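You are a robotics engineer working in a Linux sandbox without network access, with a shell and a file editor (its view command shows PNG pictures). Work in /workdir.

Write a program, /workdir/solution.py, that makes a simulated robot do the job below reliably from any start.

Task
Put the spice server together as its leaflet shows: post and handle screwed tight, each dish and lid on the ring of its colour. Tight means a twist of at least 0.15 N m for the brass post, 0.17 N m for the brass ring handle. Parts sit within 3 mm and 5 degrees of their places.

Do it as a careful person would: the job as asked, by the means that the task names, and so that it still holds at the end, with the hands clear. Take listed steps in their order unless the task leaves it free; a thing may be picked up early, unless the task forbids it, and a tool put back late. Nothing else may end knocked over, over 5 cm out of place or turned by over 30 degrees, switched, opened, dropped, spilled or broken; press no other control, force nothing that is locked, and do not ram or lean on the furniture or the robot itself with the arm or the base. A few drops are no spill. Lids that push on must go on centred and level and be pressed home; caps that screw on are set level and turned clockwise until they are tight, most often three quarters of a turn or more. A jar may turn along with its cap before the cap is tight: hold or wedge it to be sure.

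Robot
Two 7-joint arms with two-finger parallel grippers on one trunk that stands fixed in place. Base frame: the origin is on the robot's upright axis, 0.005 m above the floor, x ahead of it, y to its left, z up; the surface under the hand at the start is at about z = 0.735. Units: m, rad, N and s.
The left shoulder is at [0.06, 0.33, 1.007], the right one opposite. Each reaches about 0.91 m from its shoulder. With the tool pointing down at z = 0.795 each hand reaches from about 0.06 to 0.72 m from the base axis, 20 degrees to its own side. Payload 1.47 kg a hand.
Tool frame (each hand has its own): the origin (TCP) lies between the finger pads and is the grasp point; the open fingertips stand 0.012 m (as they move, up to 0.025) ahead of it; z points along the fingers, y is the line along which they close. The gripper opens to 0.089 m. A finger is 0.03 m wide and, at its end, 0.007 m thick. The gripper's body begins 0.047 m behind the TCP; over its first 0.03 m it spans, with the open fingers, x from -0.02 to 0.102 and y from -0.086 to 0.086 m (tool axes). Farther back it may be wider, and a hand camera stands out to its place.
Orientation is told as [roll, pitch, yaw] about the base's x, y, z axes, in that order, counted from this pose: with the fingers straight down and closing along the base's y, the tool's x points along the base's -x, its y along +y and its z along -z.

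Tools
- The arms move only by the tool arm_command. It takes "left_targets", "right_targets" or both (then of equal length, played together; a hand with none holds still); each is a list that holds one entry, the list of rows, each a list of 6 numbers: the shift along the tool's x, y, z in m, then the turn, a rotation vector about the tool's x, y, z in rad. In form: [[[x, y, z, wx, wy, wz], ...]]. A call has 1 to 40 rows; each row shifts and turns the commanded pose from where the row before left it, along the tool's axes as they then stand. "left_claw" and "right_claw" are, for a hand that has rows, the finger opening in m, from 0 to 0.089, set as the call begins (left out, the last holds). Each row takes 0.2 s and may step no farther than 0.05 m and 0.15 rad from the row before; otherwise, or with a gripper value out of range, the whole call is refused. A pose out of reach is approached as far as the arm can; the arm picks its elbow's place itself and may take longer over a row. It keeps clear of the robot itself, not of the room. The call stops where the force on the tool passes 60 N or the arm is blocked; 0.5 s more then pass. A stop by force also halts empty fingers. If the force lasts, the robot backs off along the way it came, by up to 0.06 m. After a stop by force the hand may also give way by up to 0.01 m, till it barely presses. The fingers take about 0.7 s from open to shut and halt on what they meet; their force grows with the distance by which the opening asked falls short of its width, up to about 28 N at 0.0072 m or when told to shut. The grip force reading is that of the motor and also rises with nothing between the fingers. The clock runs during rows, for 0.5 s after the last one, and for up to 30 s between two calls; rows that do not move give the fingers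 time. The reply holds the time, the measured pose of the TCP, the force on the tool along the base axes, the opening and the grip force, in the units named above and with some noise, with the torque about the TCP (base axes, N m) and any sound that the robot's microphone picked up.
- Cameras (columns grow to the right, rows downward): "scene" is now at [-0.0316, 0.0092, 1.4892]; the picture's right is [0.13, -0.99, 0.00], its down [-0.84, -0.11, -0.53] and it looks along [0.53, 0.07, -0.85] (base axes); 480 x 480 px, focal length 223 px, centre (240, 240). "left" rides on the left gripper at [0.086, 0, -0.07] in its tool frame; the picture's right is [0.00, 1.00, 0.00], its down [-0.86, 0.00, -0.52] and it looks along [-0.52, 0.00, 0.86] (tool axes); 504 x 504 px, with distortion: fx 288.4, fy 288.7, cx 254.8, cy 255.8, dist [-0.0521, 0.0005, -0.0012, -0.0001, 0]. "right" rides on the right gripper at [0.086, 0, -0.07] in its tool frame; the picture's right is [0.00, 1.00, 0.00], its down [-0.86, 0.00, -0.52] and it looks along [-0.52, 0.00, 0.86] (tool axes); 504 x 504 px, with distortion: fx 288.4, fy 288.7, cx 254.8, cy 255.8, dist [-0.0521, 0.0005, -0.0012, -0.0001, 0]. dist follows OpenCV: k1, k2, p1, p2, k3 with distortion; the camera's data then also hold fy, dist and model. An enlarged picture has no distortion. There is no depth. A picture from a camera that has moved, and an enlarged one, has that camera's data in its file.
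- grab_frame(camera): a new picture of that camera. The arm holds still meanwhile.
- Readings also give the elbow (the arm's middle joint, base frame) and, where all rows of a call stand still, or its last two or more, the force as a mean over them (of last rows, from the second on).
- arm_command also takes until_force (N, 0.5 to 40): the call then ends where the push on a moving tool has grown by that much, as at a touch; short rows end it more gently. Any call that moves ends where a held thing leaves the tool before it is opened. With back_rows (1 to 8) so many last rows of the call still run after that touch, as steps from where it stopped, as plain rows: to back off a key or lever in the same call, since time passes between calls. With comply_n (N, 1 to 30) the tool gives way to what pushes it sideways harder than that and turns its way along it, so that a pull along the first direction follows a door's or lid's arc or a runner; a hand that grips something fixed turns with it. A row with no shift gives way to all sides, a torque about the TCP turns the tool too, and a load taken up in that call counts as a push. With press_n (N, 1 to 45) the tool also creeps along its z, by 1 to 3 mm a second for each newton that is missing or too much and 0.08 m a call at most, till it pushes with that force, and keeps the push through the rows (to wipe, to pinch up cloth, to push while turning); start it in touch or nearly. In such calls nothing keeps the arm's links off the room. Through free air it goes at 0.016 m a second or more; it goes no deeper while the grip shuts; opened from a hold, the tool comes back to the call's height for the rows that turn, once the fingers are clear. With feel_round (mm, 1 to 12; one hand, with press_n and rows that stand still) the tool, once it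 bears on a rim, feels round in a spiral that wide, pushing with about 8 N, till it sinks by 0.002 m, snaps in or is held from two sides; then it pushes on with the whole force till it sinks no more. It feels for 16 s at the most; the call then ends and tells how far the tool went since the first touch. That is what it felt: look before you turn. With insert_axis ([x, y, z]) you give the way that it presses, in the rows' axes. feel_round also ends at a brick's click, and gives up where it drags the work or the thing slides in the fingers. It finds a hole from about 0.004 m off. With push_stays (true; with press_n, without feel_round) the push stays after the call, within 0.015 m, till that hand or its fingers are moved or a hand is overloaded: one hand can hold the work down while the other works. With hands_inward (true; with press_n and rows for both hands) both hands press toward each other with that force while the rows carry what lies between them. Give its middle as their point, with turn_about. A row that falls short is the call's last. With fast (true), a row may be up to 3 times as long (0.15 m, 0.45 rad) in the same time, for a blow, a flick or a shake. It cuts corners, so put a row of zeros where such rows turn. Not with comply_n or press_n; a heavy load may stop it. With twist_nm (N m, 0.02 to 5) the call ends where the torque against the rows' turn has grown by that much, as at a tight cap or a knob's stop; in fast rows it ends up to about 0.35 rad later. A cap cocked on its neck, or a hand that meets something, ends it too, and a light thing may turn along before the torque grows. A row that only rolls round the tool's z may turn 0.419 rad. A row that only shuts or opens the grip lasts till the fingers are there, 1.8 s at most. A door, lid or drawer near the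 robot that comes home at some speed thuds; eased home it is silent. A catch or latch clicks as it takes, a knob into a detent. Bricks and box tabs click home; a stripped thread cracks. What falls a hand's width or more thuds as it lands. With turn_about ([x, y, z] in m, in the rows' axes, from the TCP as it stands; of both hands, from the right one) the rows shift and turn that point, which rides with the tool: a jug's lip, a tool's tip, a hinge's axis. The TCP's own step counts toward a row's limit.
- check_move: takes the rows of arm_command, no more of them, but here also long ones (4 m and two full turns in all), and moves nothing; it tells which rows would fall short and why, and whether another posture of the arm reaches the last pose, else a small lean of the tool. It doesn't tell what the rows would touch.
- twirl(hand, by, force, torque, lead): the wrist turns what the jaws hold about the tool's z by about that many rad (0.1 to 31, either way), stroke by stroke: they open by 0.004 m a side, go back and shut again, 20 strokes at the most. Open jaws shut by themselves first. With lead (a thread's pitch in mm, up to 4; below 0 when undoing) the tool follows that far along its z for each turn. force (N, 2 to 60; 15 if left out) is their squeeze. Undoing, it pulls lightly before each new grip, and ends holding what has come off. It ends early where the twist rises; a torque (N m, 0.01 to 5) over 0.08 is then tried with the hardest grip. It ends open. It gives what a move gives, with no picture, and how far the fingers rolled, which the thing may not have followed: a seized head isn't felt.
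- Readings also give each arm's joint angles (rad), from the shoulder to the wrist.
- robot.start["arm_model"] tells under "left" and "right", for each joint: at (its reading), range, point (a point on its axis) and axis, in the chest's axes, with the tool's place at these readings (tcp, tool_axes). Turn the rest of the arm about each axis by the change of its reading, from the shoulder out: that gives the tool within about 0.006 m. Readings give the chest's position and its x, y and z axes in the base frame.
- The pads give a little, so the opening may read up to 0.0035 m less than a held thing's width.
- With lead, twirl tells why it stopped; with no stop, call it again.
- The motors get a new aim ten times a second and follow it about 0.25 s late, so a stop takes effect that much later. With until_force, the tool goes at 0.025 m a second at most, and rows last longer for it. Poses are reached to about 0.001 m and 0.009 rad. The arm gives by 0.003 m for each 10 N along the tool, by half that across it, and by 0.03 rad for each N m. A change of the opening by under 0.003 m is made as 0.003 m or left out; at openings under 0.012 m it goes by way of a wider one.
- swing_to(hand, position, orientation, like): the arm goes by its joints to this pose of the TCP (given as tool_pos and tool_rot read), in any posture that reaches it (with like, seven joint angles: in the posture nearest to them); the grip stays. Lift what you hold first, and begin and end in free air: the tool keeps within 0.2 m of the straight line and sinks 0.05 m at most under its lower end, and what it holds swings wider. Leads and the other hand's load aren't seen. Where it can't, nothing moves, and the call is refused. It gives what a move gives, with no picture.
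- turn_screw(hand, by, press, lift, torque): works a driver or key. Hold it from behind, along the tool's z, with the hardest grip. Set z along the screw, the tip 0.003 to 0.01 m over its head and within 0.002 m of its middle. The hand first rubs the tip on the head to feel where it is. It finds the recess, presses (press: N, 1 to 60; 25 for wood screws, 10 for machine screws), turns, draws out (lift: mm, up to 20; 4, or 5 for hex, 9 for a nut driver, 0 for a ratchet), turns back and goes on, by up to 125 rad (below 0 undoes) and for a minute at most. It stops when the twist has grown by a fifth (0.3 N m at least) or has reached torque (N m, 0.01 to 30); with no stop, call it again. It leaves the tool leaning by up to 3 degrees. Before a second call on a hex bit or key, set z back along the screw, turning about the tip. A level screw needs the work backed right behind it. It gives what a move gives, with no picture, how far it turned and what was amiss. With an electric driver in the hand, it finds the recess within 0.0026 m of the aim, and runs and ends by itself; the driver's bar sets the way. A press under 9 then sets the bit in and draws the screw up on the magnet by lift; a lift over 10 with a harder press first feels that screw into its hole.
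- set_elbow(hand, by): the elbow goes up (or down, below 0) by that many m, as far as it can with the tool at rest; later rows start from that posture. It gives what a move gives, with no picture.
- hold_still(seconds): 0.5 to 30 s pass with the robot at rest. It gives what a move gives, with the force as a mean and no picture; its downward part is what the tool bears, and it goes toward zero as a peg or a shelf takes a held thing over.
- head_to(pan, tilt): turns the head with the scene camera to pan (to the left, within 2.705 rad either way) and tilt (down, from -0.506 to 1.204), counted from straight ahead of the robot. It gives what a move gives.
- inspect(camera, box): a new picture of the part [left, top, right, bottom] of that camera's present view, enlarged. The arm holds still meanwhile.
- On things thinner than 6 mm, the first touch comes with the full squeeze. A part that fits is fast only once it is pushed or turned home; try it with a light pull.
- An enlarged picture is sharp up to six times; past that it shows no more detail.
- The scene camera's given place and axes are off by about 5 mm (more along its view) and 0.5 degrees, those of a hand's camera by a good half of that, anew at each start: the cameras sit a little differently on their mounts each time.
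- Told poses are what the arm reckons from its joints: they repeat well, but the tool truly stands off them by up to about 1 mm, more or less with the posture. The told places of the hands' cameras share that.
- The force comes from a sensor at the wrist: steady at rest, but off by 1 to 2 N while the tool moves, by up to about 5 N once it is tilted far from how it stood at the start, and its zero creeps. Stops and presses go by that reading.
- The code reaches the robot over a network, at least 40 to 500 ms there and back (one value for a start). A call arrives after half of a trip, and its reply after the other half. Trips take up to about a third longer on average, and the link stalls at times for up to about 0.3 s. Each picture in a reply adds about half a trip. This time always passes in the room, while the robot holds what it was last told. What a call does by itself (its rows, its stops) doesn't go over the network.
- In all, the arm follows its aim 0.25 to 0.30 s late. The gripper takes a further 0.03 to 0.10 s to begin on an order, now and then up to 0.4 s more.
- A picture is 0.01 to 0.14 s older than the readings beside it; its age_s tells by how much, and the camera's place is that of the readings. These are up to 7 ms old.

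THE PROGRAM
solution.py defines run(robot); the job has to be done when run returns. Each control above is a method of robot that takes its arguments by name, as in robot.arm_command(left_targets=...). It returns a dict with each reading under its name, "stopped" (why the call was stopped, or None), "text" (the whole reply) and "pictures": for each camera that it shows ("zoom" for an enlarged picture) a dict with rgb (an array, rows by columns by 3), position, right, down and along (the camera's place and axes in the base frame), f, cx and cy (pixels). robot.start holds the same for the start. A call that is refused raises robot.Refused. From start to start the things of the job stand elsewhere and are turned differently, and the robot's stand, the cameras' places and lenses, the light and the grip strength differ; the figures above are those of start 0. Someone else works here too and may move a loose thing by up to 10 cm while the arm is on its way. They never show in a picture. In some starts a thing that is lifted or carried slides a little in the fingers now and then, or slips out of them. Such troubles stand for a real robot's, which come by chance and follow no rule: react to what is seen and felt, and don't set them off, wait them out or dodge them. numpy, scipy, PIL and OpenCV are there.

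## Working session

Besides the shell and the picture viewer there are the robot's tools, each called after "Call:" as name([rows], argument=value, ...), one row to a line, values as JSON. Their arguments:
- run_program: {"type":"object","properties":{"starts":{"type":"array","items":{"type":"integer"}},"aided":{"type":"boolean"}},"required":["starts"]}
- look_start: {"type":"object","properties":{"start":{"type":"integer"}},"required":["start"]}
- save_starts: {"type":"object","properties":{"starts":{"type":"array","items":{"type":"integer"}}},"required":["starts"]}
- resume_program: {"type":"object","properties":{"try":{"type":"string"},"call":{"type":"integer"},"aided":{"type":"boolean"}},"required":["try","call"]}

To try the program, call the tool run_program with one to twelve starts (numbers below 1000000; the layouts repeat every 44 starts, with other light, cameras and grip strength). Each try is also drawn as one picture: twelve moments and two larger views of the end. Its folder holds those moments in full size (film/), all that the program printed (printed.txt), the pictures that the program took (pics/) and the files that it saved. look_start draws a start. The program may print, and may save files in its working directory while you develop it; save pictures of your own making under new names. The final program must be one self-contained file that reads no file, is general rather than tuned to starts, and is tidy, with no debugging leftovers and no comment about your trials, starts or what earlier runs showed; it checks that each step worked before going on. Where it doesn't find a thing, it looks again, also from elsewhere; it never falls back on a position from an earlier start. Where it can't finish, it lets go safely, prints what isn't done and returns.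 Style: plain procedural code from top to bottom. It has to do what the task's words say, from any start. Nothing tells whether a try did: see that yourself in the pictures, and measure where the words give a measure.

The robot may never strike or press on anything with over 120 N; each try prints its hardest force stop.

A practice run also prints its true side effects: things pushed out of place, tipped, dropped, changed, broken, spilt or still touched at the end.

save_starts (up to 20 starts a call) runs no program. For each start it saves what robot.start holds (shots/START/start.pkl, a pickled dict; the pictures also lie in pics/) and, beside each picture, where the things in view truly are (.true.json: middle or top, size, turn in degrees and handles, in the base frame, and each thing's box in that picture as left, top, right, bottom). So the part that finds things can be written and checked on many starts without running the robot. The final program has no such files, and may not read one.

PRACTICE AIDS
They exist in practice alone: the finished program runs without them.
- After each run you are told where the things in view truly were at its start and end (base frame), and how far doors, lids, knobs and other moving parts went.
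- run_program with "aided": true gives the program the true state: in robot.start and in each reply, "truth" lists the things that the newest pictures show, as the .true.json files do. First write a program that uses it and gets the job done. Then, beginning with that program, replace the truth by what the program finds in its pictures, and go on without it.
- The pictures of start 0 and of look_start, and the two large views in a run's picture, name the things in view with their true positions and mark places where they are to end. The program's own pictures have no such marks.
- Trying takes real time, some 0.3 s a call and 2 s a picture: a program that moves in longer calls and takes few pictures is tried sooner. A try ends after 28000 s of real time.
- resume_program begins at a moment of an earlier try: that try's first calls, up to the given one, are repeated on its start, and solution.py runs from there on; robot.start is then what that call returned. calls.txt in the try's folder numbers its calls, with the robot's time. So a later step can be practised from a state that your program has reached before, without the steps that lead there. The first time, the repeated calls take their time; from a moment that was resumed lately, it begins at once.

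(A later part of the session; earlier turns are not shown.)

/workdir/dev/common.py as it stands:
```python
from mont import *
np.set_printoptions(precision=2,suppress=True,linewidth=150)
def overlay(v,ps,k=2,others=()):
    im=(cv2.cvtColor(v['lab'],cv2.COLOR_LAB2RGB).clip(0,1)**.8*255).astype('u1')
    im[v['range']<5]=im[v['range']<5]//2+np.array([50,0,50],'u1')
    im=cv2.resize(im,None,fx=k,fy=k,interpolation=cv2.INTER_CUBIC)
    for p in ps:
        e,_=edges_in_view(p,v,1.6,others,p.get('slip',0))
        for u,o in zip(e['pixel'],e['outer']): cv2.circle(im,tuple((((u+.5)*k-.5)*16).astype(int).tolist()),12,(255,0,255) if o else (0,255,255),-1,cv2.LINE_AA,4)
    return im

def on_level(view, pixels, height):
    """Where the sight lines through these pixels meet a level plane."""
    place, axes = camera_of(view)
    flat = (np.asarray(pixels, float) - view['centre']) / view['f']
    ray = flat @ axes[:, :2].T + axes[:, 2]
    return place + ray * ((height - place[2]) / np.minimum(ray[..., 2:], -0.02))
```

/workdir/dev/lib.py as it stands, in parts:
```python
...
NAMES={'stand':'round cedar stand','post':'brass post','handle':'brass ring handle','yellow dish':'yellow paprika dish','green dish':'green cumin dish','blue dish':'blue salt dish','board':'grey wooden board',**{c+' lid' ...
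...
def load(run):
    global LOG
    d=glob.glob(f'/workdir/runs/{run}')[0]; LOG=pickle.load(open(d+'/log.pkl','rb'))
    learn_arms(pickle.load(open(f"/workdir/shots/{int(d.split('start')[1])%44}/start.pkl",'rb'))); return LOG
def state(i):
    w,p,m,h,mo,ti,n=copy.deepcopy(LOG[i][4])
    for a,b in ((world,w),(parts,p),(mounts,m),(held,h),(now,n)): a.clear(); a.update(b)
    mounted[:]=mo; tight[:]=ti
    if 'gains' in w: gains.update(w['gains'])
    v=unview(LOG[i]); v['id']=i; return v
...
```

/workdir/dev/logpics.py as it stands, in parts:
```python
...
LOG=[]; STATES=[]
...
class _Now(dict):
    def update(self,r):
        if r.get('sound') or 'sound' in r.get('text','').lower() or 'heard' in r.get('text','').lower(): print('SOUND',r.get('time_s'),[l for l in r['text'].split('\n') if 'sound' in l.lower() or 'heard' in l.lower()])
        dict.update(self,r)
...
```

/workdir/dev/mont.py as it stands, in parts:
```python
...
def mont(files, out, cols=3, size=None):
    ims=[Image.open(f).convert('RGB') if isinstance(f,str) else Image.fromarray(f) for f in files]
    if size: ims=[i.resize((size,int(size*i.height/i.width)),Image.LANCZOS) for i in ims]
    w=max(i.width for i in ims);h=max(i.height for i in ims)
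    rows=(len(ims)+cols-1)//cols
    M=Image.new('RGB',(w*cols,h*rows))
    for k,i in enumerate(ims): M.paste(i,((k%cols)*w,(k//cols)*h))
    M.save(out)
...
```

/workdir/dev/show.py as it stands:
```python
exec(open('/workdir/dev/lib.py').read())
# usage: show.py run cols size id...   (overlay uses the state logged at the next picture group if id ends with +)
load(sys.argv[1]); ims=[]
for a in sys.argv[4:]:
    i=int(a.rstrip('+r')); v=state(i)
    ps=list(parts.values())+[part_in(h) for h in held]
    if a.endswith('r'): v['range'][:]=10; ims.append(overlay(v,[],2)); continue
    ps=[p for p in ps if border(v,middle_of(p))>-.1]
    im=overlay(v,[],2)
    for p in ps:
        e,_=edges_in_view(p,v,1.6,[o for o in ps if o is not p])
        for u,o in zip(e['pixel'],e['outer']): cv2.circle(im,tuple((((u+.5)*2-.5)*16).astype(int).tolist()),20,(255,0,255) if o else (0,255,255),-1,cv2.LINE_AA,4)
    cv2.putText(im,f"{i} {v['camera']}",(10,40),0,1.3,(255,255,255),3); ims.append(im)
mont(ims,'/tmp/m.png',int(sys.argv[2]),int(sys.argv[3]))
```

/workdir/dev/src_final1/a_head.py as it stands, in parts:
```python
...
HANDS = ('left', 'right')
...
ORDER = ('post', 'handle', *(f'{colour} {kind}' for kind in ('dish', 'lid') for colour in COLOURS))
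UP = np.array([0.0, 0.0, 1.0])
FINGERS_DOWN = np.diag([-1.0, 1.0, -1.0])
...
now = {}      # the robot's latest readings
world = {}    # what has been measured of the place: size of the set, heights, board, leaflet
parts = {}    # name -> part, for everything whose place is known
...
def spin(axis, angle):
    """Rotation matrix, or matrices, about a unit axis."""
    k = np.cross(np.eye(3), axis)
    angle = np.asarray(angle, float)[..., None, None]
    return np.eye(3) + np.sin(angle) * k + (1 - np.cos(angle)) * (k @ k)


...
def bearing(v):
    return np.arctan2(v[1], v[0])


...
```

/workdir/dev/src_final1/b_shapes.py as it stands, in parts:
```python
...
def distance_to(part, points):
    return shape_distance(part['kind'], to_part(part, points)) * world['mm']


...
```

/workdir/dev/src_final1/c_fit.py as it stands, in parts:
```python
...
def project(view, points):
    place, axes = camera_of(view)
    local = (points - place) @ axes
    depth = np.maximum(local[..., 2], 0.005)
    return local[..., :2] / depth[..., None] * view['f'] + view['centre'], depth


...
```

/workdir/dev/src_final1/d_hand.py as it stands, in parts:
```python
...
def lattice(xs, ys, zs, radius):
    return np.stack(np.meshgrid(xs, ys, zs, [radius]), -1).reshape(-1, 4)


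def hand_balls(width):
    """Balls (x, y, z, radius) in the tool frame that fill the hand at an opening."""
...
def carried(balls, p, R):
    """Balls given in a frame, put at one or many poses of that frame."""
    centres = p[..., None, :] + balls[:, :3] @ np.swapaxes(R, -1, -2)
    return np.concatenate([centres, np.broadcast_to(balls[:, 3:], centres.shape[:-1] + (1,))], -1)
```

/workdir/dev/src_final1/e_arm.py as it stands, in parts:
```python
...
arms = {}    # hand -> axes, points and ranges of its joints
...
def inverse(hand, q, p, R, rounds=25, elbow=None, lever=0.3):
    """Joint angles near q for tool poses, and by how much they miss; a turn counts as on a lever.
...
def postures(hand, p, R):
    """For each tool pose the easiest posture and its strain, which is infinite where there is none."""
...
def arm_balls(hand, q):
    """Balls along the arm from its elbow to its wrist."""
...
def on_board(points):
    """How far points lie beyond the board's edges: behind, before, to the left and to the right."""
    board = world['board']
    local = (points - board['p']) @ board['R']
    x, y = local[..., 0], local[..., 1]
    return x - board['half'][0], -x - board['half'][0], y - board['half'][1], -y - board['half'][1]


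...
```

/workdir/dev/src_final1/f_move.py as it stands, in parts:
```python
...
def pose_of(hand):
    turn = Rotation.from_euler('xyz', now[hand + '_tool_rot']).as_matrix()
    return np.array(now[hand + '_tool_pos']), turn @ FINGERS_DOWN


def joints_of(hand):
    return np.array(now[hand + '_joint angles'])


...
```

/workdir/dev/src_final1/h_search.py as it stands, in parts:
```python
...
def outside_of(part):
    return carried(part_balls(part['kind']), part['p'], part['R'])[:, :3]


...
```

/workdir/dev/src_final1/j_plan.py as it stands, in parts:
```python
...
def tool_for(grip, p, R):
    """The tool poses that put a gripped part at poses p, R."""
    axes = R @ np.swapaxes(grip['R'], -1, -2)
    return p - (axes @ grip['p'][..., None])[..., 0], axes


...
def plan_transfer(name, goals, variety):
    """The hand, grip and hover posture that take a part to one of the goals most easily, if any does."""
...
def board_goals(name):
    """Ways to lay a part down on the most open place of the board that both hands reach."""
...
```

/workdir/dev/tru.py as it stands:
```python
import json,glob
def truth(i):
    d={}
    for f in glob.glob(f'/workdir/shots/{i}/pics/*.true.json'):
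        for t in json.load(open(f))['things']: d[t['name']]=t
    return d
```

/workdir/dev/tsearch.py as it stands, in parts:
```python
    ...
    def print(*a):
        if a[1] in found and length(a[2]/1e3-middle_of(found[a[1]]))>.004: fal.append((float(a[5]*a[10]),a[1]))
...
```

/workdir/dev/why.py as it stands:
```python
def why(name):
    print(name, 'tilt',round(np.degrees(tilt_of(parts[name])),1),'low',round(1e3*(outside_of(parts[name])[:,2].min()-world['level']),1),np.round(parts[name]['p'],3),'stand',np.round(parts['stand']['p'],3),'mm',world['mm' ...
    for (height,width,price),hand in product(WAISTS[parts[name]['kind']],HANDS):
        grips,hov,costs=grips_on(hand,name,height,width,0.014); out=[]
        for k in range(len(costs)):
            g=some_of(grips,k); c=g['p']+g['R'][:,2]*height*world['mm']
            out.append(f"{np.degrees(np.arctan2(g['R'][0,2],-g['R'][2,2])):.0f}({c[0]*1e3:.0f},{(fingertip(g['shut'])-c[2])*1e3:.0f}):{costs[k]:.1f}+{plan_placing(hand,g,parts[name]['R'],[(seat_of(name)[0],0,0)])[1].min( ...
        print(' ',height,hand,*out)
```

```bash
cd /workdir; cat > /tmp/a.py <<'E'
exec(open('/workdir/dev/lib.py').read()); exec(open('/workdir/dev/why.py').read())
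load('039_start1010')
for i in (40,41,42,48,49,62,76,118):
    state(i); print(i,now['time_s'],np.round(pose_of('right')[0],3),np.round(pose_of('right')[1][:,2],2),now['right_joint angles'],now['stopped'], now['right_contact_force'], now['right_elbow'])
state(48); print(np.round(arm_balls('right',joints_of('right')[None])[0],3))
p=parts['post']
state(42); parts['post']=p; why('post')
E
python3 /tmp/a.py; sed -n 85,112p runs/039_start1010/calls.txt | cut -c1-250; python3 dev/show.py 039_start1010 3 400 41 48 42
```

```text
40 63.6 [ 0.32 -0.3   1.12] [ 0.23  0.39 -0.89] [-0.314, -0.918, 0.003, 2.396, 0.463, 1.553, 1.812] None [0.2, -0.1, -0.1] [-0.131, -0.2679, 1.227]
41 108.0 [0.32 0.23 0.86] [ 0.68  0.07 -0.73] [1.093, 0.506, 0.281, 1.82, -1.154, 0.934, 2.091] None [0.4, 0.0, 0.3] [0.133, -0.158, 1.2391]
42 115.9 [ 0.32 -0.3   1.12] [ 0.24  0.39 -0.89] [-0.314, -0.927, 0.002, 2.402, 0.464, 1.552, 1.812] None [0.2, 0.0, -0.2] [-0.133, -0.2673, 1.225]
48 145.2 [0.28 0.26 0.85] [ 0.51  0.11 -0.85] [1.1, 0.559, 0.29, 1.749, -0.939, 0.829, 1.829] None [0.5, 0.3, 0.7] [0.136, -0.147, 1.2288]
49 155.1 [ 0.32 -0.3   1.12] [ 0.24  0.39 -0.89] [-0.316, -0.923, 0.002, 2.4, 0.466, 1.55, 1.812] None [-0.2, 0.0, 0.2] [-0.132, -0.267, 1.226]
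62 245.9 [0.32 0.23 0.86] [ 0.67  0.06 -0.74] [1.107, 0.513, 0.269, 1.806, -1.136, 0.942, 2.066] None [0.3, -0.3, 0.7] [0.1319, -0.1561, 1.2369]
76 343.9 [0.27 0.26 0.84] [ 0.5   0.13 -0.86] [1.087, 0.557, 0.305, 1.761, -0.951, 0.815, 1.834] None [0.1, -0.1, 0.3] [0.1379, -0.148, 1.2289]
118 646.0 [0.33 0.25 0.86] [ 0.68  0.11 -0.73] [1.229, 0.553, 0.094, 1.756, -1.11, 0.829, 2.016] None [0.7, 0.1, 0.3] [0.122, -0.1421, 1.2291]
[[ 0.14 -0.15  1.23  0.06]
 [ 0.2  -0.16  1.22  0.06]
 [ 0.24 -0.07  1.23  0.05]
 [ 0.23 -0.02  1.2   0.05]
 [ 0.19  0.03  1.17  0.05]
 [ 0.17  0.08  1.14  0.05]
 [ 0.21  0.14  1.12  0.05]
 [ 0.23  0.18  1.1   0.05]
 [ 0.18  0.16  1.06  0.06]
 [ 0.15  0.23  1.06  0.06]]
post tilt 97.9 low -10.9 [0.3  0.33 0.76] stand [0.48 0.15 0.74] mm 0.0010146962437057286
  49 left
  49 right -78(-10,4):2.3+inf -65(-11,4):2.3+inf -52(-11,4):2.3+0.1 52(11,4):3.8+0.1 65(11,4):3.8+0.2 78(10,4):2.3+1.1
  83 left
  83 right -91(9,6):1.6+inf -78(-6,8):1.0+inf -65(0,8):0.9+0.2 -52(-6,8):0.9+0.1 52(9,6):2.8+0.1 65(0,8):2.4+0.2 78(6,8):1.0+0.9 91(-9,6):1.6+2.5
  32 left
  32 right -78(0,4):2.3+inf -52(-9,6):1.6+0.6 52(9,6):3.1+0.6 78(0,4):2.3+1.6
85 145.4 s inspect
86 146.5 s arm_command
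87 147.4 s arm_command
88 148.5 s hold_still
89 151.0 s swing_to
90 152.7 s swing_to
91 154.0 s arm_command
92 155.1 s hold_still
93 155.2 s inspect
94 155.5 s inspect
95 155.7 s inspect
96 155.9 s inspect
97 156.2 s inspect
98 156.4 s inspect
99 173.1 s swing_to
100 174.2 s hold_still
101 174.3 s inspect
102 176.5 s swing_to
103 177.6 s hold_still
104 177.7 s inspect
105 179.6 s swing_to
106 182.2 s swing_to
107 183.3 s hold_still
108 183.4 s inspect
109 185.0 s swing_to
110 186.1 s hold_still
111 186.3 s inspect
112 188.5 s swing_to
```

View /tmp/m.png

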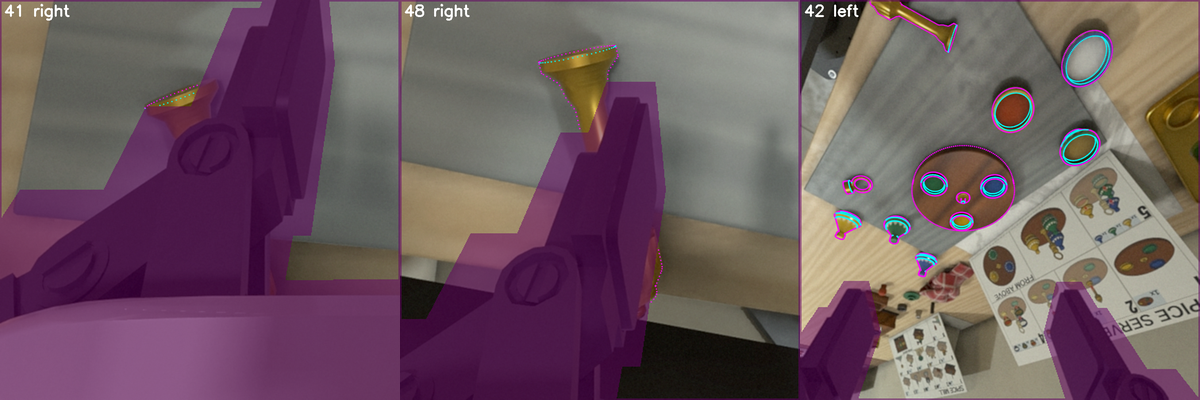

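```bash
cd /workdir; cat > /tmp/a.py <<'E'
exec(open('/workdir/dev/lib.py').read()); exec(open('/workdir/dev/why.py').read())
load('039_start1010')
state(42)
for h in HANDS: print(h,np.round(arms[h]['low'],2),np.round(arms[h]['high'],2)); print(np.round(arms[h]['point'][:3],3))
for x in (0.18,0.22,0.25,0.28,0.31,0.35):
  for tilt in (0,0.3,-0.3):
    R=spin([0,1,0],tilt)@spin(UP,np.arange(4)*np.pi/2)@FINGERS_DOWN
    p=np.tile([x,0.31,0.75],(4,1))
    q,s=postures('left',p,R)
    seed=np.tile([0,0,0,2.0,0,1.1,0],(4,1))
    q2,m=inverse('left',seed,p,R,60,0.0)
    print(x,tilt,np.round(s,2),np.round(q[0],2),np.round(q2[0],2),np.round(m[0],4))
E
python3 /tmp/a.py; python3 -c "
from PIL import Image
import glob
f=sorted(glob.glob('/workdir/runs/039_start1010/film/*'));print(f)
im=Image.open('/workdir/runs/039_start1010/film.png');print(im.size); im.thumbnail((1300,1300)); im.save('/tmp/m.png')"
```

```text
left [-2.83 -1.8  -2.83  0.17 -2.83 -1.44 -2.83] [2.83 1.84 2.83 2.94 2.83 2.89 2.83]
[[0.06 0.33 1.01]
 [0.06 0.33 1.01]
 [0.06 0.54 1.21]]
right [-2.83 -1.8  -2.83  0.17 -2.83 -1.44 -2.83] [2.83 1.84 2.83 2.94 2.83 2.89 2.83]
[[ 0.06 -0.33  1.01]
 [ 0.06 -0.33  1.01]
 [ 0.03 -0.35  1.3 ]]
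0.18 0 [inf inf inf inf] [0. 0. 0. 0. 0. 0. 0.] [ 2.83 -1.24  1.27  2.94  1.68  1.16  0.43] 0.5072
0.18 0.3 [inf inf inf inf] [0. 0. 0. 0. 0. 0. 0.] [ 0.26 -0.79 -0.34  2.94 -0.25  0.97 -2.83] 0.2014
0.18 -0.3 [inf inf inf inf] [0. 0. 0. 0. 0. 0. 0.] [-2.83 -1.8  -0.34  2.94 -0.26  2.81  0.26] 0.2776
0.22 0 [inf inf inf inf] [0. 0. 0. 0. 0. 0. 0.] [ 0.03 -1.8  -0.57  2.94 -0.53  1.62 -2.83] 0.295
0.22 0.3 [inf inf inf inf] [0. 0. 0. 0. 0. 0. 0.] [ 0.31 -0.32 -0.28  2.94 -0.09  0.68 -2.83] 0.1019
0.22 -0.3 [inf inf inf inf] [0. 0. 0. 0. 0. 0. 0.] [ 2.83  0.66  2.83  2.94  2.83 -0.27  0.02] 0.2403
0.25 0 [inf inf inf inf] [0. 0. 0. 0. 0. 0. 0.] [ 0.02 -1.8  -0.73  2.94 -0.69  1.52 -2.83] 0.319
0.25 0.3 [inf inf inf inf] [0. 0. 0. 0. 0. 0. 0.] [ 0.25 -0.17 -0.19  2.94 -0.01  0.64 -2.83] 0.0692
0.25 -0.3 [inf inf inf inf] [0. 0. 0. 0. 0. 0. 0.] [ 2.83  0.36  2.83  2.94  2.83 -0.1  -0.04] 0.1937
0.28 0 [inf inf inf inf] [0. 0. 0. 0. 0. 0. 0.] [ 0.26 -0.38 -0.28  2.94 -0.26  0.37 -2.83] 0.1386
0.28 0.3 [ inf 0.71 0.71 0.71] [0. 0. 0. 0. 0. 0. 0.] [ 0.16 -0.08 -0.09  2.87  0.02  0.65 -2.83] 0.0765
0.28 -0.3 [inf inf inf inf] [0. 0. 0. 0. 0. 0. 0.] [ 2.57 -1.8  -0.39  2.94 -1.23  2.89 -1.29] 0.3432
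0.31 0 [inf inf inf inf] [0. 0. 0. 0. 0. 0. 0.] [ 0.29 -0.18 -0.26  2.94 -0.13  0.29 -2.83] 0.0717
0.31 0.3 [inf 0.3 0.3 0.3] [0. 0. 0. 0. 0. 0. 0.] [ 0.06  0.01  0.01  2.76  0.03  0.67 -2.83] 0.0802
0.31 -0.3 [inf inf inf inf] [0. 0. 0. 0. 0. 0. 0.] [-0.3  -1.8  -0.83  2.94 -0.75  1.37 -2.83] 0.4097
0.35 0 [ inf 0.79 0.79 0.79] [0. 0. 0. 0. 0. 0. 0.] [ 0.14 -0.04 -0.08  2.89 -0.01  0.3  -2.83] 0.0687
0.35 0.3 [inf  0.  0.  0.] [0. 0. 0. 0. 0. 0. 0.] [-0.06  0.11  0.12  2.63  0.    0.7  -2.83] 0.0764
0.35 -0.3 [inf inf inf inf] [0. 0. 0. 0. 0. 0. 0.] [ 0.4  -0.06 -0.14  2.94  0.47 -0.2   2.83] 0.1092
['/workdir/runs/039_start1010/film/00_0s.png', '/workdir/runs/039_start1010/film/01_25s.png', '/workdir/runs/039_start1010/film/02_56s.png', '/workdir/runs/039_start1010/film/03_83s.png', '/workdir/runs/039_start1010/film/04_133s.png', '/workdir/runs/039_start1010/film/05_182s.png', '/workdir/runs/039_start1010/film/06_248s.png', '/workdir/runs/039_start1010/film/07_332s.png', '/workdir/runs/039_start1010/film/08_450s.png', '/workdir/runs/039_start1010/film/09_575s.png', '/workdir/runs/039_start1010/film/10_716s.png', '/workdir/runs/039_start1010/film/11_848s.png']
(1280, 1000)
```

View /tmp/m.png

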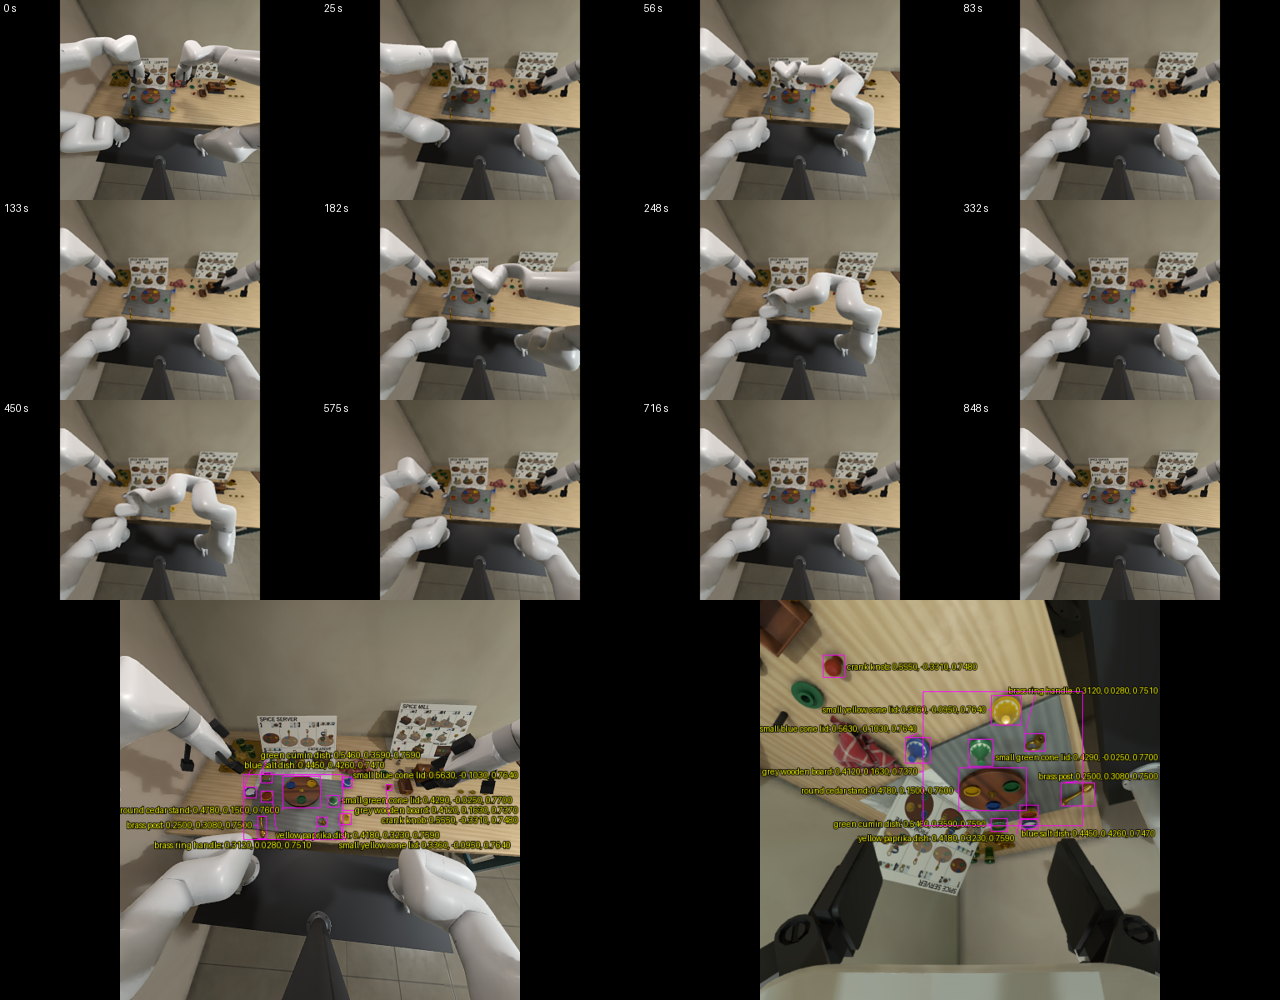

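```bash
cd /workdir; cat > /tmp/a.py <<'E'
exec(open('/workdir/dev/lib.py').read()); exec(open('/workdir/dev/why.py').read())
load('039_start1007')
for i in (44,45):
    state(i); print(i,now['time_s'],np.round(pose_of('left')[0],4),np.round(pose_of('left')[1],2),now['left_joint angles'],now['stopped'], now['left_contact_force'])
    print(np.round(parts['post']['p']*1e3,1),parts['post']['R'][:,2], world['level'], world['mm'])
print(world['board'],world['leaflet'])
pts=outside_of(parts['post']); print('behind',on_board(pts)[0].min(),on_board(pts)[0].max())
loc=(pts-world['leaflet']['p'])@world['leaflet']['R']; print('leaflet',loc[:,2].min(),loc[:,2].max())
print('leaflet foot behind',on_board(world['leaflet']['p'])[0])
p=parts['post']
state(46); parts['post']=p; why('post')
state(64); why('post')
E
python3 /tmp/a.py; python3 dev/show.py 039_start1007 3 420 22 44 45 53 54 52
```

```text
44 132.1 [0.71 0.06 0.84] [[-0.47 -0.76  0.45]
 [-0.89  0.4  -0.23]
 [-0.   -0.5  -0.86]] [0.367, 0.653, 0.035, 1.733, 0.103, 0.23, -1.763] None [0.1, 0.5, -0.2]
[698.3  24.4 758.7] [ 0.47  0.88 -0.01] 0.7577796418787488 0.0009364323624929312
45 137.0 [0.7  0.06 0.8 ] [[-0.47 -0.76  0.45]
 [-0.89  0.4  -0.23]
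 [-0.   -0.5  -0.86]] [0.365, 0.723, 0.042, 1.735, 0.096, 0.161, -1.758] None [0.0, 0.1, 0.0]
[696.1  21.6 759.6] [ 0.47  0.88 -0.01] 0.7577796418787488 0.0009364323624929312
{'p': array([0.49, 0.13, 0.76]), 'R': array([[ 0.99,  0.14,  0.  ],
       [-0.14,  0.99,  0.  ],
       [ 0.  ,  0.  ,  1.  ]]), 'half': array([0.16, 0.25])} {'p': array([0.79, 0.1 , 0.76]), 'R': array([[-0.22,  0.33, -0.92],
       [-0.98, -0.07,  0.2 ],
       [ 0.  ,  0.94,  0.34]])}
behind 0.04480514871143962 0.09735110933018551
leaflet 0.034669615137855644 0.07917509019584174
leaflet foot behind 0.1350315194004196
post tilt 90.8 low -11.5 [0.7  0.02 0.76] stand [0.54 0.13 0.76] mm 0.0009364323624929312
  49 left
  49 right
  83 left
  83 right
  32 left
  32 rightTraceback (most recent call last):
  File "/tmp/a.py", line 12, in <module>
    state(64); why('post')
               ~~~^^^^^^^^
  File "<string>", line 2, in why
KeyError: 'post'
```

View /tmp/m.png

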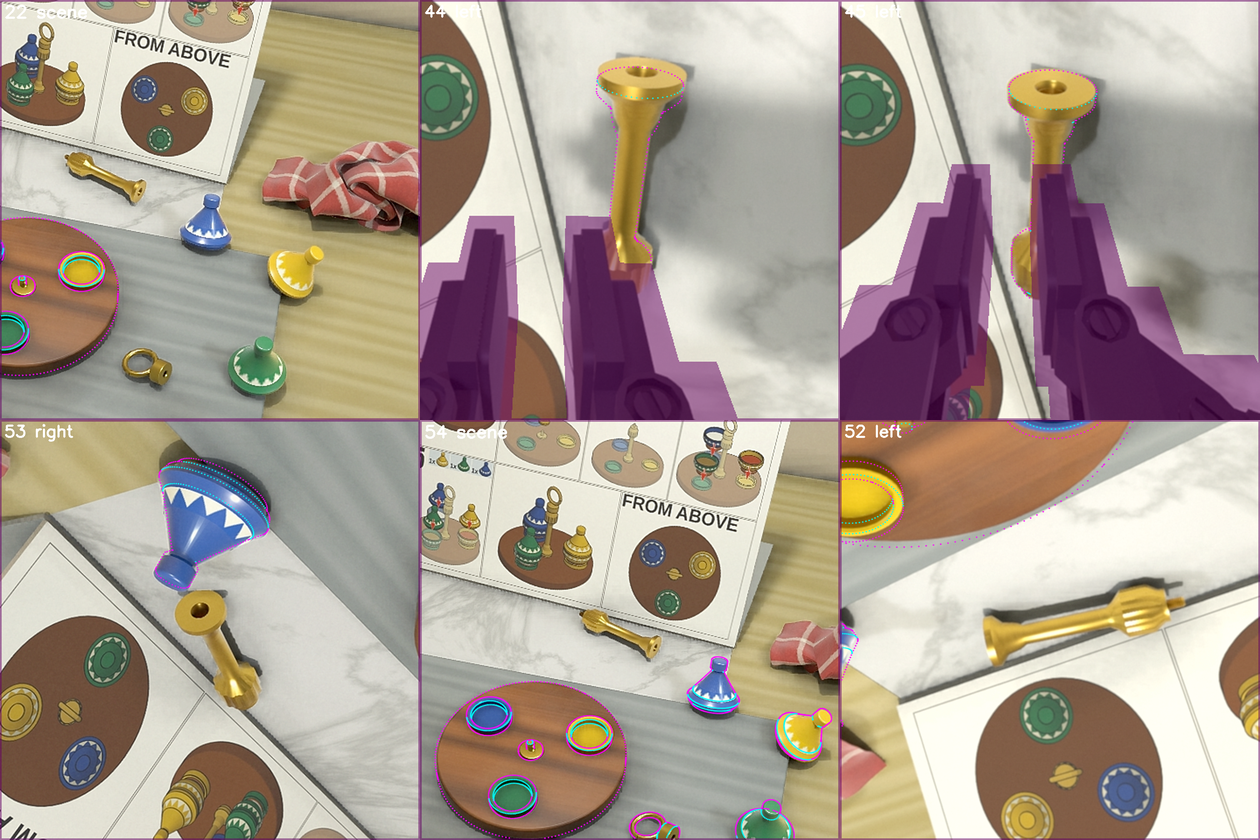

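```bash
cd /workdir; cat > /tmp/a.py <<'E'
exec(open('/workdir/dev/lib.py').read()); exec(open('/workdir/dev/why.py').read())
load('039_start1007')
state(44); post=parts['post']; state(43); parts['post']=post; world['surveyed']=True
t=time.time()
pl=plan_transfer('post',board_goals('post'),0); print(time.time()-t)
g=pl[1]; p,R=tool_for(g,post['p'],post['R'])
for rise in np.arange(0,0.031,0.003):
    b=carried(hand_balls(g['open']),p+rise*UP,R); print(round(rise*1e3),round(1e3*(distance_to(post,b[:,:3])-b[:,3]).min(),1),end='; ')
E
python3 /tmp/a.py; echo; grep -c "REFUSED" runs/03[1-7]*/log.txt | grep -v ":0"; grep -h "REFUSED\|ELSEW\|GLIDE" runs/03[1-7]*/log.txt | head -20; cat dev/dry.py dev/tru.py; df -h . | tail -1; du -sh shots runs
```

```text
  plan post left 6.42 -91.0 (12, 17)
1.2096583843231201
0 3.6; 3 2.2; 6 0.3; 9 -0.1; 12 1.0; 15 3.1; 18 5.7; 21 8.2; 24 10.6; 27 12.7; 30 14.8; 
runs/031_start223/log.txt:2
runs/031_start231/log.txt:2
runs/031_start234/log.txt:1
runs/031_start257/log.txt:1
runs/031_start260/log.txt:1
runs/031_start263/log.txt:2
runs/032_start223/log.txt:1
runs/032_start234/log.txt:1
runs/032_start249/log.txt:1
runs/032_start257/log.txt:1
runs/034_start295/log.txt:1
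runs/034_start296/log.txt:1
runs/037_start277/log.txt:1
runs/037_start302/log.txt:3
REFUSED left [ 0.06  0.9  -0.01  1.07  0.31  1.51 -2.44] [0.07 0.85 0.   1.27 1.2  1.34 1.06]
GLIDE [2.23447185e-08] 0.14212860285338447 0.005334522775974279 0.09832899192588758
GLIDED [[-0.03 -0.    0.04 -0.   -0.02 -0.02  0.  ]]
REFUSED right [ 0.56  0.8   0.09  0.89 -0.01  2.02  0.09] [0.09 0.88 0.48 0.99 0.24 0.94 2.06]
GLIDE [1.36070383e-09] 0.5808914693279416 0.00841720332537753 0.06718958725206238
REFUSED right [ 0.49  0.56  0.05  1.73  0.85  0.96 -2.  ] [0.42 0.74 0.   1.32 1.08 0.88 1.45]
GLIDE [5.61045784e-09] 0.26606024728506517 0.004935332471003848 0.08893677373679772
GLIDED [[-0. -0.  0.  0. -0. -0.  0.]]
REFUSED left [ 0.3   0.41  0.04  1.83 -0.09  1.35 -0.12] [-0.04  0.7   0.    1.49  1.37  1.47 -2.17]
GLIDE [1.38936525e-08] 0.5249028055304801 0.01066529680770579 0.0623422962401719
REFUSED left [ 0.35 -0.21  0.03  2.67  0.39  0.55  2.35] [-0.04  0.4   0.    2.12  1.72  1.48 -2.56]
GLIDE [1.46419223e-08] 0.1807452052493029 0.012019933862995718 0.12632092300472822
GLIDED [[-0.  0.  0.  0.  0.  0. -0.]]
REFUSED left [ 0.33  0.83  0.1   1.1   0.37  1.73 -2.42] [-0.04  0.77  0.    1.29  1.08  1.56  1.04]
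GLIDE [1.64358237e-08] 0.29196262866261974 0.006625589150730024 0.09782799420622007
GLIDED [[-0.01  0.    0.01 -0.   -0.01 -0.01 -0.  ]]
REFUSED left [ 0.36  0.45  0.02  1.79 -0.09  1.34 -0.13] [-0.03  0.64  0.    1.59  1.36  1.5  -2.22]
GLIDE [1.04518224e-08] 0.49418078369987445 0.01059259668917636 0.06357521599187971
REFUSED left [ 0.69  0.7  -0.25  0.92 -0.48  1.73 -1.32] [0.12 0.81 0.02 0.69 0.19 2.25 0.34]
GLIDE [7.09035739e-08] 0.36513029521451495 0.005058426436558745 0.053161312453650814
exec(open('/workdir/dev/lib.py').read())
def setup(s):
    reset(); tight.clear(); held.clear()
    st=pickle.load(open(f'/workdir/shots/{s}/start.pkl','rb')); now.update(st); learn_arms(st)
    T={}
    for k in (132,88,44,0): T.update(truth(s+k))
    t=T[NAMES['stand']]; world.update(mm=t['size'][0]/200,level=t['foot_top_z'][0],surveyed=True)
    parts['stand']=dict(kind='stand',p=np.array([*t['centre'][:2],world['level']]),R=spin(UP,np.radians(t['yaw']+30)))
    t=T[NAMES['board']]; R=spin(UP,np.radians(t['yaw']+90)); b=world['board']=dict(p=np.array([*t['centre'][:2],world['level']]),R=R,half=np.array(t['size'][1::-1])/2)
    t=T.get('spice server leaflet')
    if t: y=np.radians(t['yaw']+90); world['leaflet']=dict(p=np.array([*t['centre'][:2],world['level']])-.093*heading(y),R=leaning(y+np.pi,np.radians(70)))
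    else: world['leaflet']=dict(p=b['p']+R[:,0]*(b['half'][0]+.07),R=leaning(bearing(R[:,0])+np.pi,np.radians(70)))
    rng=np.random.default_rng(s)
    for n in ORDER:
        t=T.get(NAMES[n])
        if not t: continue
        c=np.array(t['centre']); k=np.argmax(on_board(c)); tw=bearing(R[:,0])+[0,np.pi,np.pi/2,-np.pi/2][k] if ' ' in n else np.radians(t['yaw'])-np.pi/2
        p=new_part(n,np.zeros(3),leaning(tw,np.radians(t['tilt']))); p['p']=c-middle_of(p); parts[n]=p
    for h in HANDS: park(None,h)
def put(h,q):
    p,R,_,_=forward(h,q[None]); now[h+'_tool_pos']=p[0]; now[h+'_tool_rot']=Rotation.from_matrix(R[0]@FINGERS_DOWN).as_euler('xyz'); now[h+'_joint angles']=q
_travel=travel
def travel(r,h,q): put(h,q)
def set_fingers(r,h,w): now[h+"_width"]=w
def print0(*a): pass
if __name__=='__main__':
  _p=print
  for s in map(int,sys.argv[1:]):
    setup(s); out=[]; t=time.time()
    def print(*a): out.append(f'{a[1][0]+a[1].split()[-1][0]}:{(a[2] or "-")[0]}{a[3]:.1f}/{a[4] or 0:.0f}{a[5] if " " not in a[1] else ""}')
    for n in ORDER:
        if n in parts:
            if not plan_transfer(n,[(seat_of(n)[0],0,0)],0): plan_transfer(n,board_goals(n),0)
        parts[n]=new_part(n,seat_of(n)[0],np.eye(3))
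    _p(s,round(time.time()-t),*out,flush=True)
import json,glob
def truth(i):
    d={}
    for f in glob.glob(f'/workdir/shots/{i}/pics/*.true.json'):
        for t in json.load(open(f))['things']: d[t['name']]=t
    return d
/dev/vda        252G   13G   69G  16% /
205M	shots
11G	runs
```

Call:
save_starts(starts=[2024,2025,2026,2027,2028,2029,2030,2031,2032,2033,2034,2035,2036,2037,2038,2039,2040,2041,2042,2043])

```text
shots/2024: start.pkl, pics/000_scene.true.json, pics/000_right.true.json, pics/000_left.true.json
shots/2025: start.pkl, pics/000_scene.true.json, pics/000_right.true.json, pics/000_left.true.json
shots/2026: start.pkl, pics/000_scene.true.json, pics/000_right.true.json, pics/000_left.true.json
shots/2027: start.pkl, pics/000_scene.true.json, pics/000_right.true.json, pics/000_left.true.json
shots/2028: start.pkl, pics/000_scene.true.json, pics/000_right.true.json, pics/000_left.true.json
shots/2029: start.pkl, pics/000_scene.true.json, pics/000_right.true.json, pics/000_left.true.json
shots/2030: start.pkl, pics/000_scene.true.json, pics/000_right.true.json, pics/000_left.true.json
shots/2031: start.pkl, pics/000_scene.true.json, pics/000_right.true.json, pics/000_left.true.json
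shots/2032: start.pkl, pics/000_scene.true.json, pics/000_right.true.json, pics/000_left.true.json
shots/2033: start.pkl, pics/000_scene.true.json, pics/000_right.true.json, pics/000_left.true.json
shots/2034: start.pkl, pics/000_scene.true.json, pics/000_right.true.json, pics/000_left.true.json
shots/2035: start.pkl, pics/000_scene.true.json, pics/000_right.true.json, pics/000_left.true.json
shots/2036: start.pkl, pics/000_scene.true.json, pics/000_right.true.json, pics/000_left.true.json
shots/2037: start.pkl, pics/000_scene.true.json, pics/000_right.true.json, pics/000_left.true.json
shots/2038: start.pkl, pics/000_scene.true.json, pics/000_right.true.json, pics/000_left.true.json
shots/2039: start.pkl, pics/000_scene.true.json, pics/000_right.true.json, pics/000_left.true.json
shots/2040: start.pkl, pics/000_scene.true.json, pics/000_right.true.json, pics/000_left.true.json
shots/2041: start.pkl, pics/000_scene.true.json, pics/000_right.true.json, pics/000_left.true.json
shots/2042: start.pkl, pics/000_scene.true.json, pics/000_right.true.json, pics/000_left.true.json
shots/2043: start.pkl, pics/000_scene.true.json, pics/000_right.true.json, pics/000_left.true.json
```

Call:
save_starts(starts=[2044,2045,2046,2047,2048,2049,2050,2051,2052,2053,2054,2055,2056,2057,2058,2059,2060,2061,2062,2063])

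```text
shots/2044: start.pkl, pics/000_scene.true.json, pics/000_right.true.json, pics/000_left.true.json
shots/2045: start.pkl, pics/000_scene.true.json, pics/000_right.true.json, pics/000_left.true.json
shots/2046: start.pkl, pics/000_scene.true.json, pics/000_right.true.json, pics/000_left.true.json
shots/2047: start.pkl, pics/000_scene.true.json, pics/000_right.true.json, pics/000_left.true.json
shots/2048: start.pkl, pics/000_scene.true.json, pics/000_right.true.json, pics/000_left.true.json
shots/2049: start.pkl, pics/000_scene.true.json, pics/000_right.true.json, pics/000_left.true.json
shots/2050: start.pkl, pics/000_scene.true.json, pics/000_right.true.json, pics/000_left.true.json
shots/2051: start.pkl, pics/000_scene.true.json, pics/000_right.true.json, pics/000_left.true.json
shots/2052: start.pkl, pics/000_scene.true.json, pics/000_right.true.json, pics/000_left.true.json
shots/2053: start.pkl, pics/000_scene.true.json, pics/000_right.true.json, pics/000_left.true.json
shots/2054: start.pkl, pics/000_scene.true.json, pics/000_right.true.json, pics/000_left.true.json
shots/2055: start.pkl, pics/000_scene.true.json, pics/000_right.true.json, pics/000_left.true.json
shots/2056: start.pkl, pics/000_scene.true.json, pics/000_right.true.json, pics/000_left.true.json
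shots/2057: start.pkl, pics/000_scene.true.json, pics/000_right.true.json, pics/000_left.true.json
shots/2058: start.pkl, pics/000_scene.true.json, pics/000_right.true.json, pics/000_left.true.json
shots/2059: start.pkl, pics/000_scene.true.json, pics/000_right.true.json, pics/000_left.true.json
shots/2060: start.pkl, pics/000_scene.true.json, pics/000_right.true.json, pics/000_left.true.json
shots/2061: start.pkl, pics/000_scene.true.json, pics/000_right.true.json, pics/000_left.true.json
shots/2062: start.pkl, pics/000_scene.true.json, pics/000_right.true.json, pics/000_left.true.json
shots/2063: start.pkl, pics/000_scene.true.json, pics/000_right.true.json, pics/000_left.true.json
```

```bash
cd /workdir; cat > dev/spread.py <<'E'
exec(open('/workdir/dev/lib.py').read())
import os
S=sorted(int(d) for d in os.listdir('/workdir/shots'))
for L in range(44):
    out={}
    for s in S:
        if s%44!=L: continue
        T=truth(s); t=T.get(NAMES['board'])
        if not t: continue
        R=spin(UP,np.radians(t['yaw']+90)); world['board']=dict(p=np.array(t['centre']),R=R,half=np.array(t['size'][1::-1])/2)
        for n in ORDER:
            u=T.get(NAMES[n])
            if u: o=on_board(np.array(u['centre'])); k=np.argmax(o); out.setdefault(n,[]).append((s,np.array(u['centre']),'BFLR'[k],o[k],u['tilt']))
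    txt=[]
    for n,v in out.items():
        c=np.array([x[1] for x in v]); sp=np.ptp(c[:,:2],axis=0).max()
        if max(x[3] for x in v)>(0.02 if ' ' in n else -0.02) or sp>0.04 or c[:,0].min()<0.29:
            txt.append(f"{n[0]}{n.split()[-1][0]}"+str(np.round(c[0,:2],2))+','.join(f"{x[2]}{x[3]*1e3:.0f}" for x in v))
    if txt: print(L,*txt)
E
python3 dev/spread.py
```

```text
0 hh[0.66 0.08]B3,B-1,B2,B-1,B1
1 hh[0.37 0.29]F-15,F-15,F-15
3 hh[0.5  0.16]F-18,F-18,F-18,F-18,F-18
4 pp[0.33 0.02]F-8,F-11
6 pp[0.29 0.22]F-70,F-67 yd[0.28 0.3 ]L-10,L-10 gd[0.5  0.34]L29,L16 yl[ 0.55 -0.19]R23,R23 gl[ 0.45 -0.2 ]R22,R22
7 hh[0.37 0.16]F-4,F-4,F3,F4,F5 gd[0.7  0.28]B29,B27,B29,B29,B40
9 hh[0.29 0.04]F-14,F-14,F-14 bd[0.3  0.38]L25,L37,L26
10 gd[0.7  0.29]L23,L23
11 bd[0.63 0.36]L35,L34 gl[ 0.47 -0.16]R22,R22 bl[ 0.68 -0.19]R39,R35
12 pp[0.4  0.27]F-12,F-9 yl[ 0.71 -0.08]B24,B30 gl[ 0.41 -0.14]R20,R36
13 pp[ 0.35 -0.06]F-13,F-13 gl[ 0.61 -0.08]R26,R25
14 pp[0.62 0.37]L31,L32
15 hh[ 0.48 -0.12]R23,R24,R24 yd[0.62 0.45]L26,L26,L26 gd[0.54 0.42]L16,L34,L29
16 hh[0.74 0.08]B2,B2 yl[ 0.74 -0.1 ]B20,B20
18 yl[ 0.8  -0.05]B22,B23,B23 bl[ 0.7  -0.15]R22,R20,R22
19 bl[ 0.69 -0.14]R21,R13
20 hh[0.45 0.06]F-9 gd[0.79 0.34]B35
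22 pp[0.31 0.14]F-4,F-3
23 pp[0.37 0.37]L-11,L-10 hh[ 0.31 -0.14]R-19,R-19
25 hh[ 0.36 -0.13]R13,R10 yd[0.47 0.36]L24,L24
27 pp[0.26 0.04]F-9,F-8,F-10 gd[0.63 0.22]B35,B31,B32 bl[ 0.51 -0.22]R21,R25,R23
29 pp[0.3  0.44]L24,L36 hh[0.26 0.09]F9,F12 yd[0.57 0.46]L26,L26 bl[ 0.55 -0.06]R35,R28
30 hh[ 0.49 -0.12]R38,R39 gd[0.68 0.39]L29,L29 bd[0.5  0.41]L28,L28 yl[ 0.38 -0.1 ]R24,R24 bl[ 0.6  -0.12]R28,R29
33 gd[0.54 0.42]L25,L22,L23 bl[ 0.69 -0.16]R14,R66,R28
34 pp[0.41 0.39]L-14,L-16
35 pp[0.3  0.16]F-11,F-13,F-11 gd[0.52 0.41]L12,L39,L12 gl[ 0.55 -0.15]R21,R16,R20
36 hh[0.36 0.21]F-7,F-7
37 yl[ 0.57 -0.12]R22,R21,R22 bl[ 0.81 -0.06]R25,R37,R18
38 yl[ 0.5  -0.18]R51,R20
39 pp[0.69 0.08]B38,B35 yl[ 0.59 -0.16]R32,R14 bl[ 0.67 -0.05]B35,B15
40 yd[0.59 0.39]L31,L28 yl[ 0.41 -0.12]R26,R25
41 hh[0.25 0.09]F-16 yd[0.25 0.39]L-11 yl[ 0.28 -0.12]R-9 gl[ 0.41 -0.16]R41
42 pp[0.24 0.31]F-1 bd[0.44 0.43]L28 yl[ 0.34 -0.12]R45 bl[ 0.57 -0.11]R36
43 bd[0.75 0.43]L31,L26,L27
```

```bash
cd /workdir; cat > /tmp/a.py <<'E'
exec(open('/workdir/dev/lib.py').read())
load('039_start1007')
ims=[]
for i in (44,52,53,54):
    v=state(i); im=overlay(v,[],1); L=world['leaflet']
    for h,c in ((-0.013,(255,0,0)),(0,(0,0,255))):
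        pts=L['p']+lattice(np.linspace(-.25,.25,200),[h],[0],0)[:,:3]@L['R'].T
        for u in project(v,pts)[0]: cv2.circle(im,tuple(np.clip(u,-999,999).astype(int).tolist()),1,c,-1)
    ims.append(im)
mont(ims,'/tmp/m.png',4,330)
for r in sorted(glob.glob('runs/03[1349]_*')):
    load(r.split('/')[1]); w=LOG[-1][4][0]; world.update(w); s=int(r.split('start')[1]); T={}
    for k in (0,44,88,2024): T.update(truth(s%44+k))
    t=T.get('spice server leaflet')
    if t: 
        y=np.radians(t['yaw']+90); L=w['leaflet']; c=np.array([*t['centre'][:2],w['level']+.126])
        print(s%44,np.round((c-L['p'])@L['R']*1e3), round(np.degrees(bearing(-L['R'][:,2])-y),1),end=' | ')
E
python3 /tmp/a.py
```

```text
27 [ -3. 146. -33.] 1.0 | 2 [-72. 145. -31.] -1.0 | 4 [-68. 147. -34.] 0.0 | 6 [-65. 146. -33.] -1.5 | 8 [-119.  147.  -34.] 0.5 | 23 [-44. 146. -34.] 0.0 | 26 [-46. 146. -32.] -0.5 | 29 [-34. 146. -33.] -0.5 | 31 [-26. 147. -35.] 2.0 | 34 [-16. 147. -35.] -0.5 | 41 [-31. 146. -32.] 1.0 | 42 [-29. 145. -31.] -0.5 | 
```

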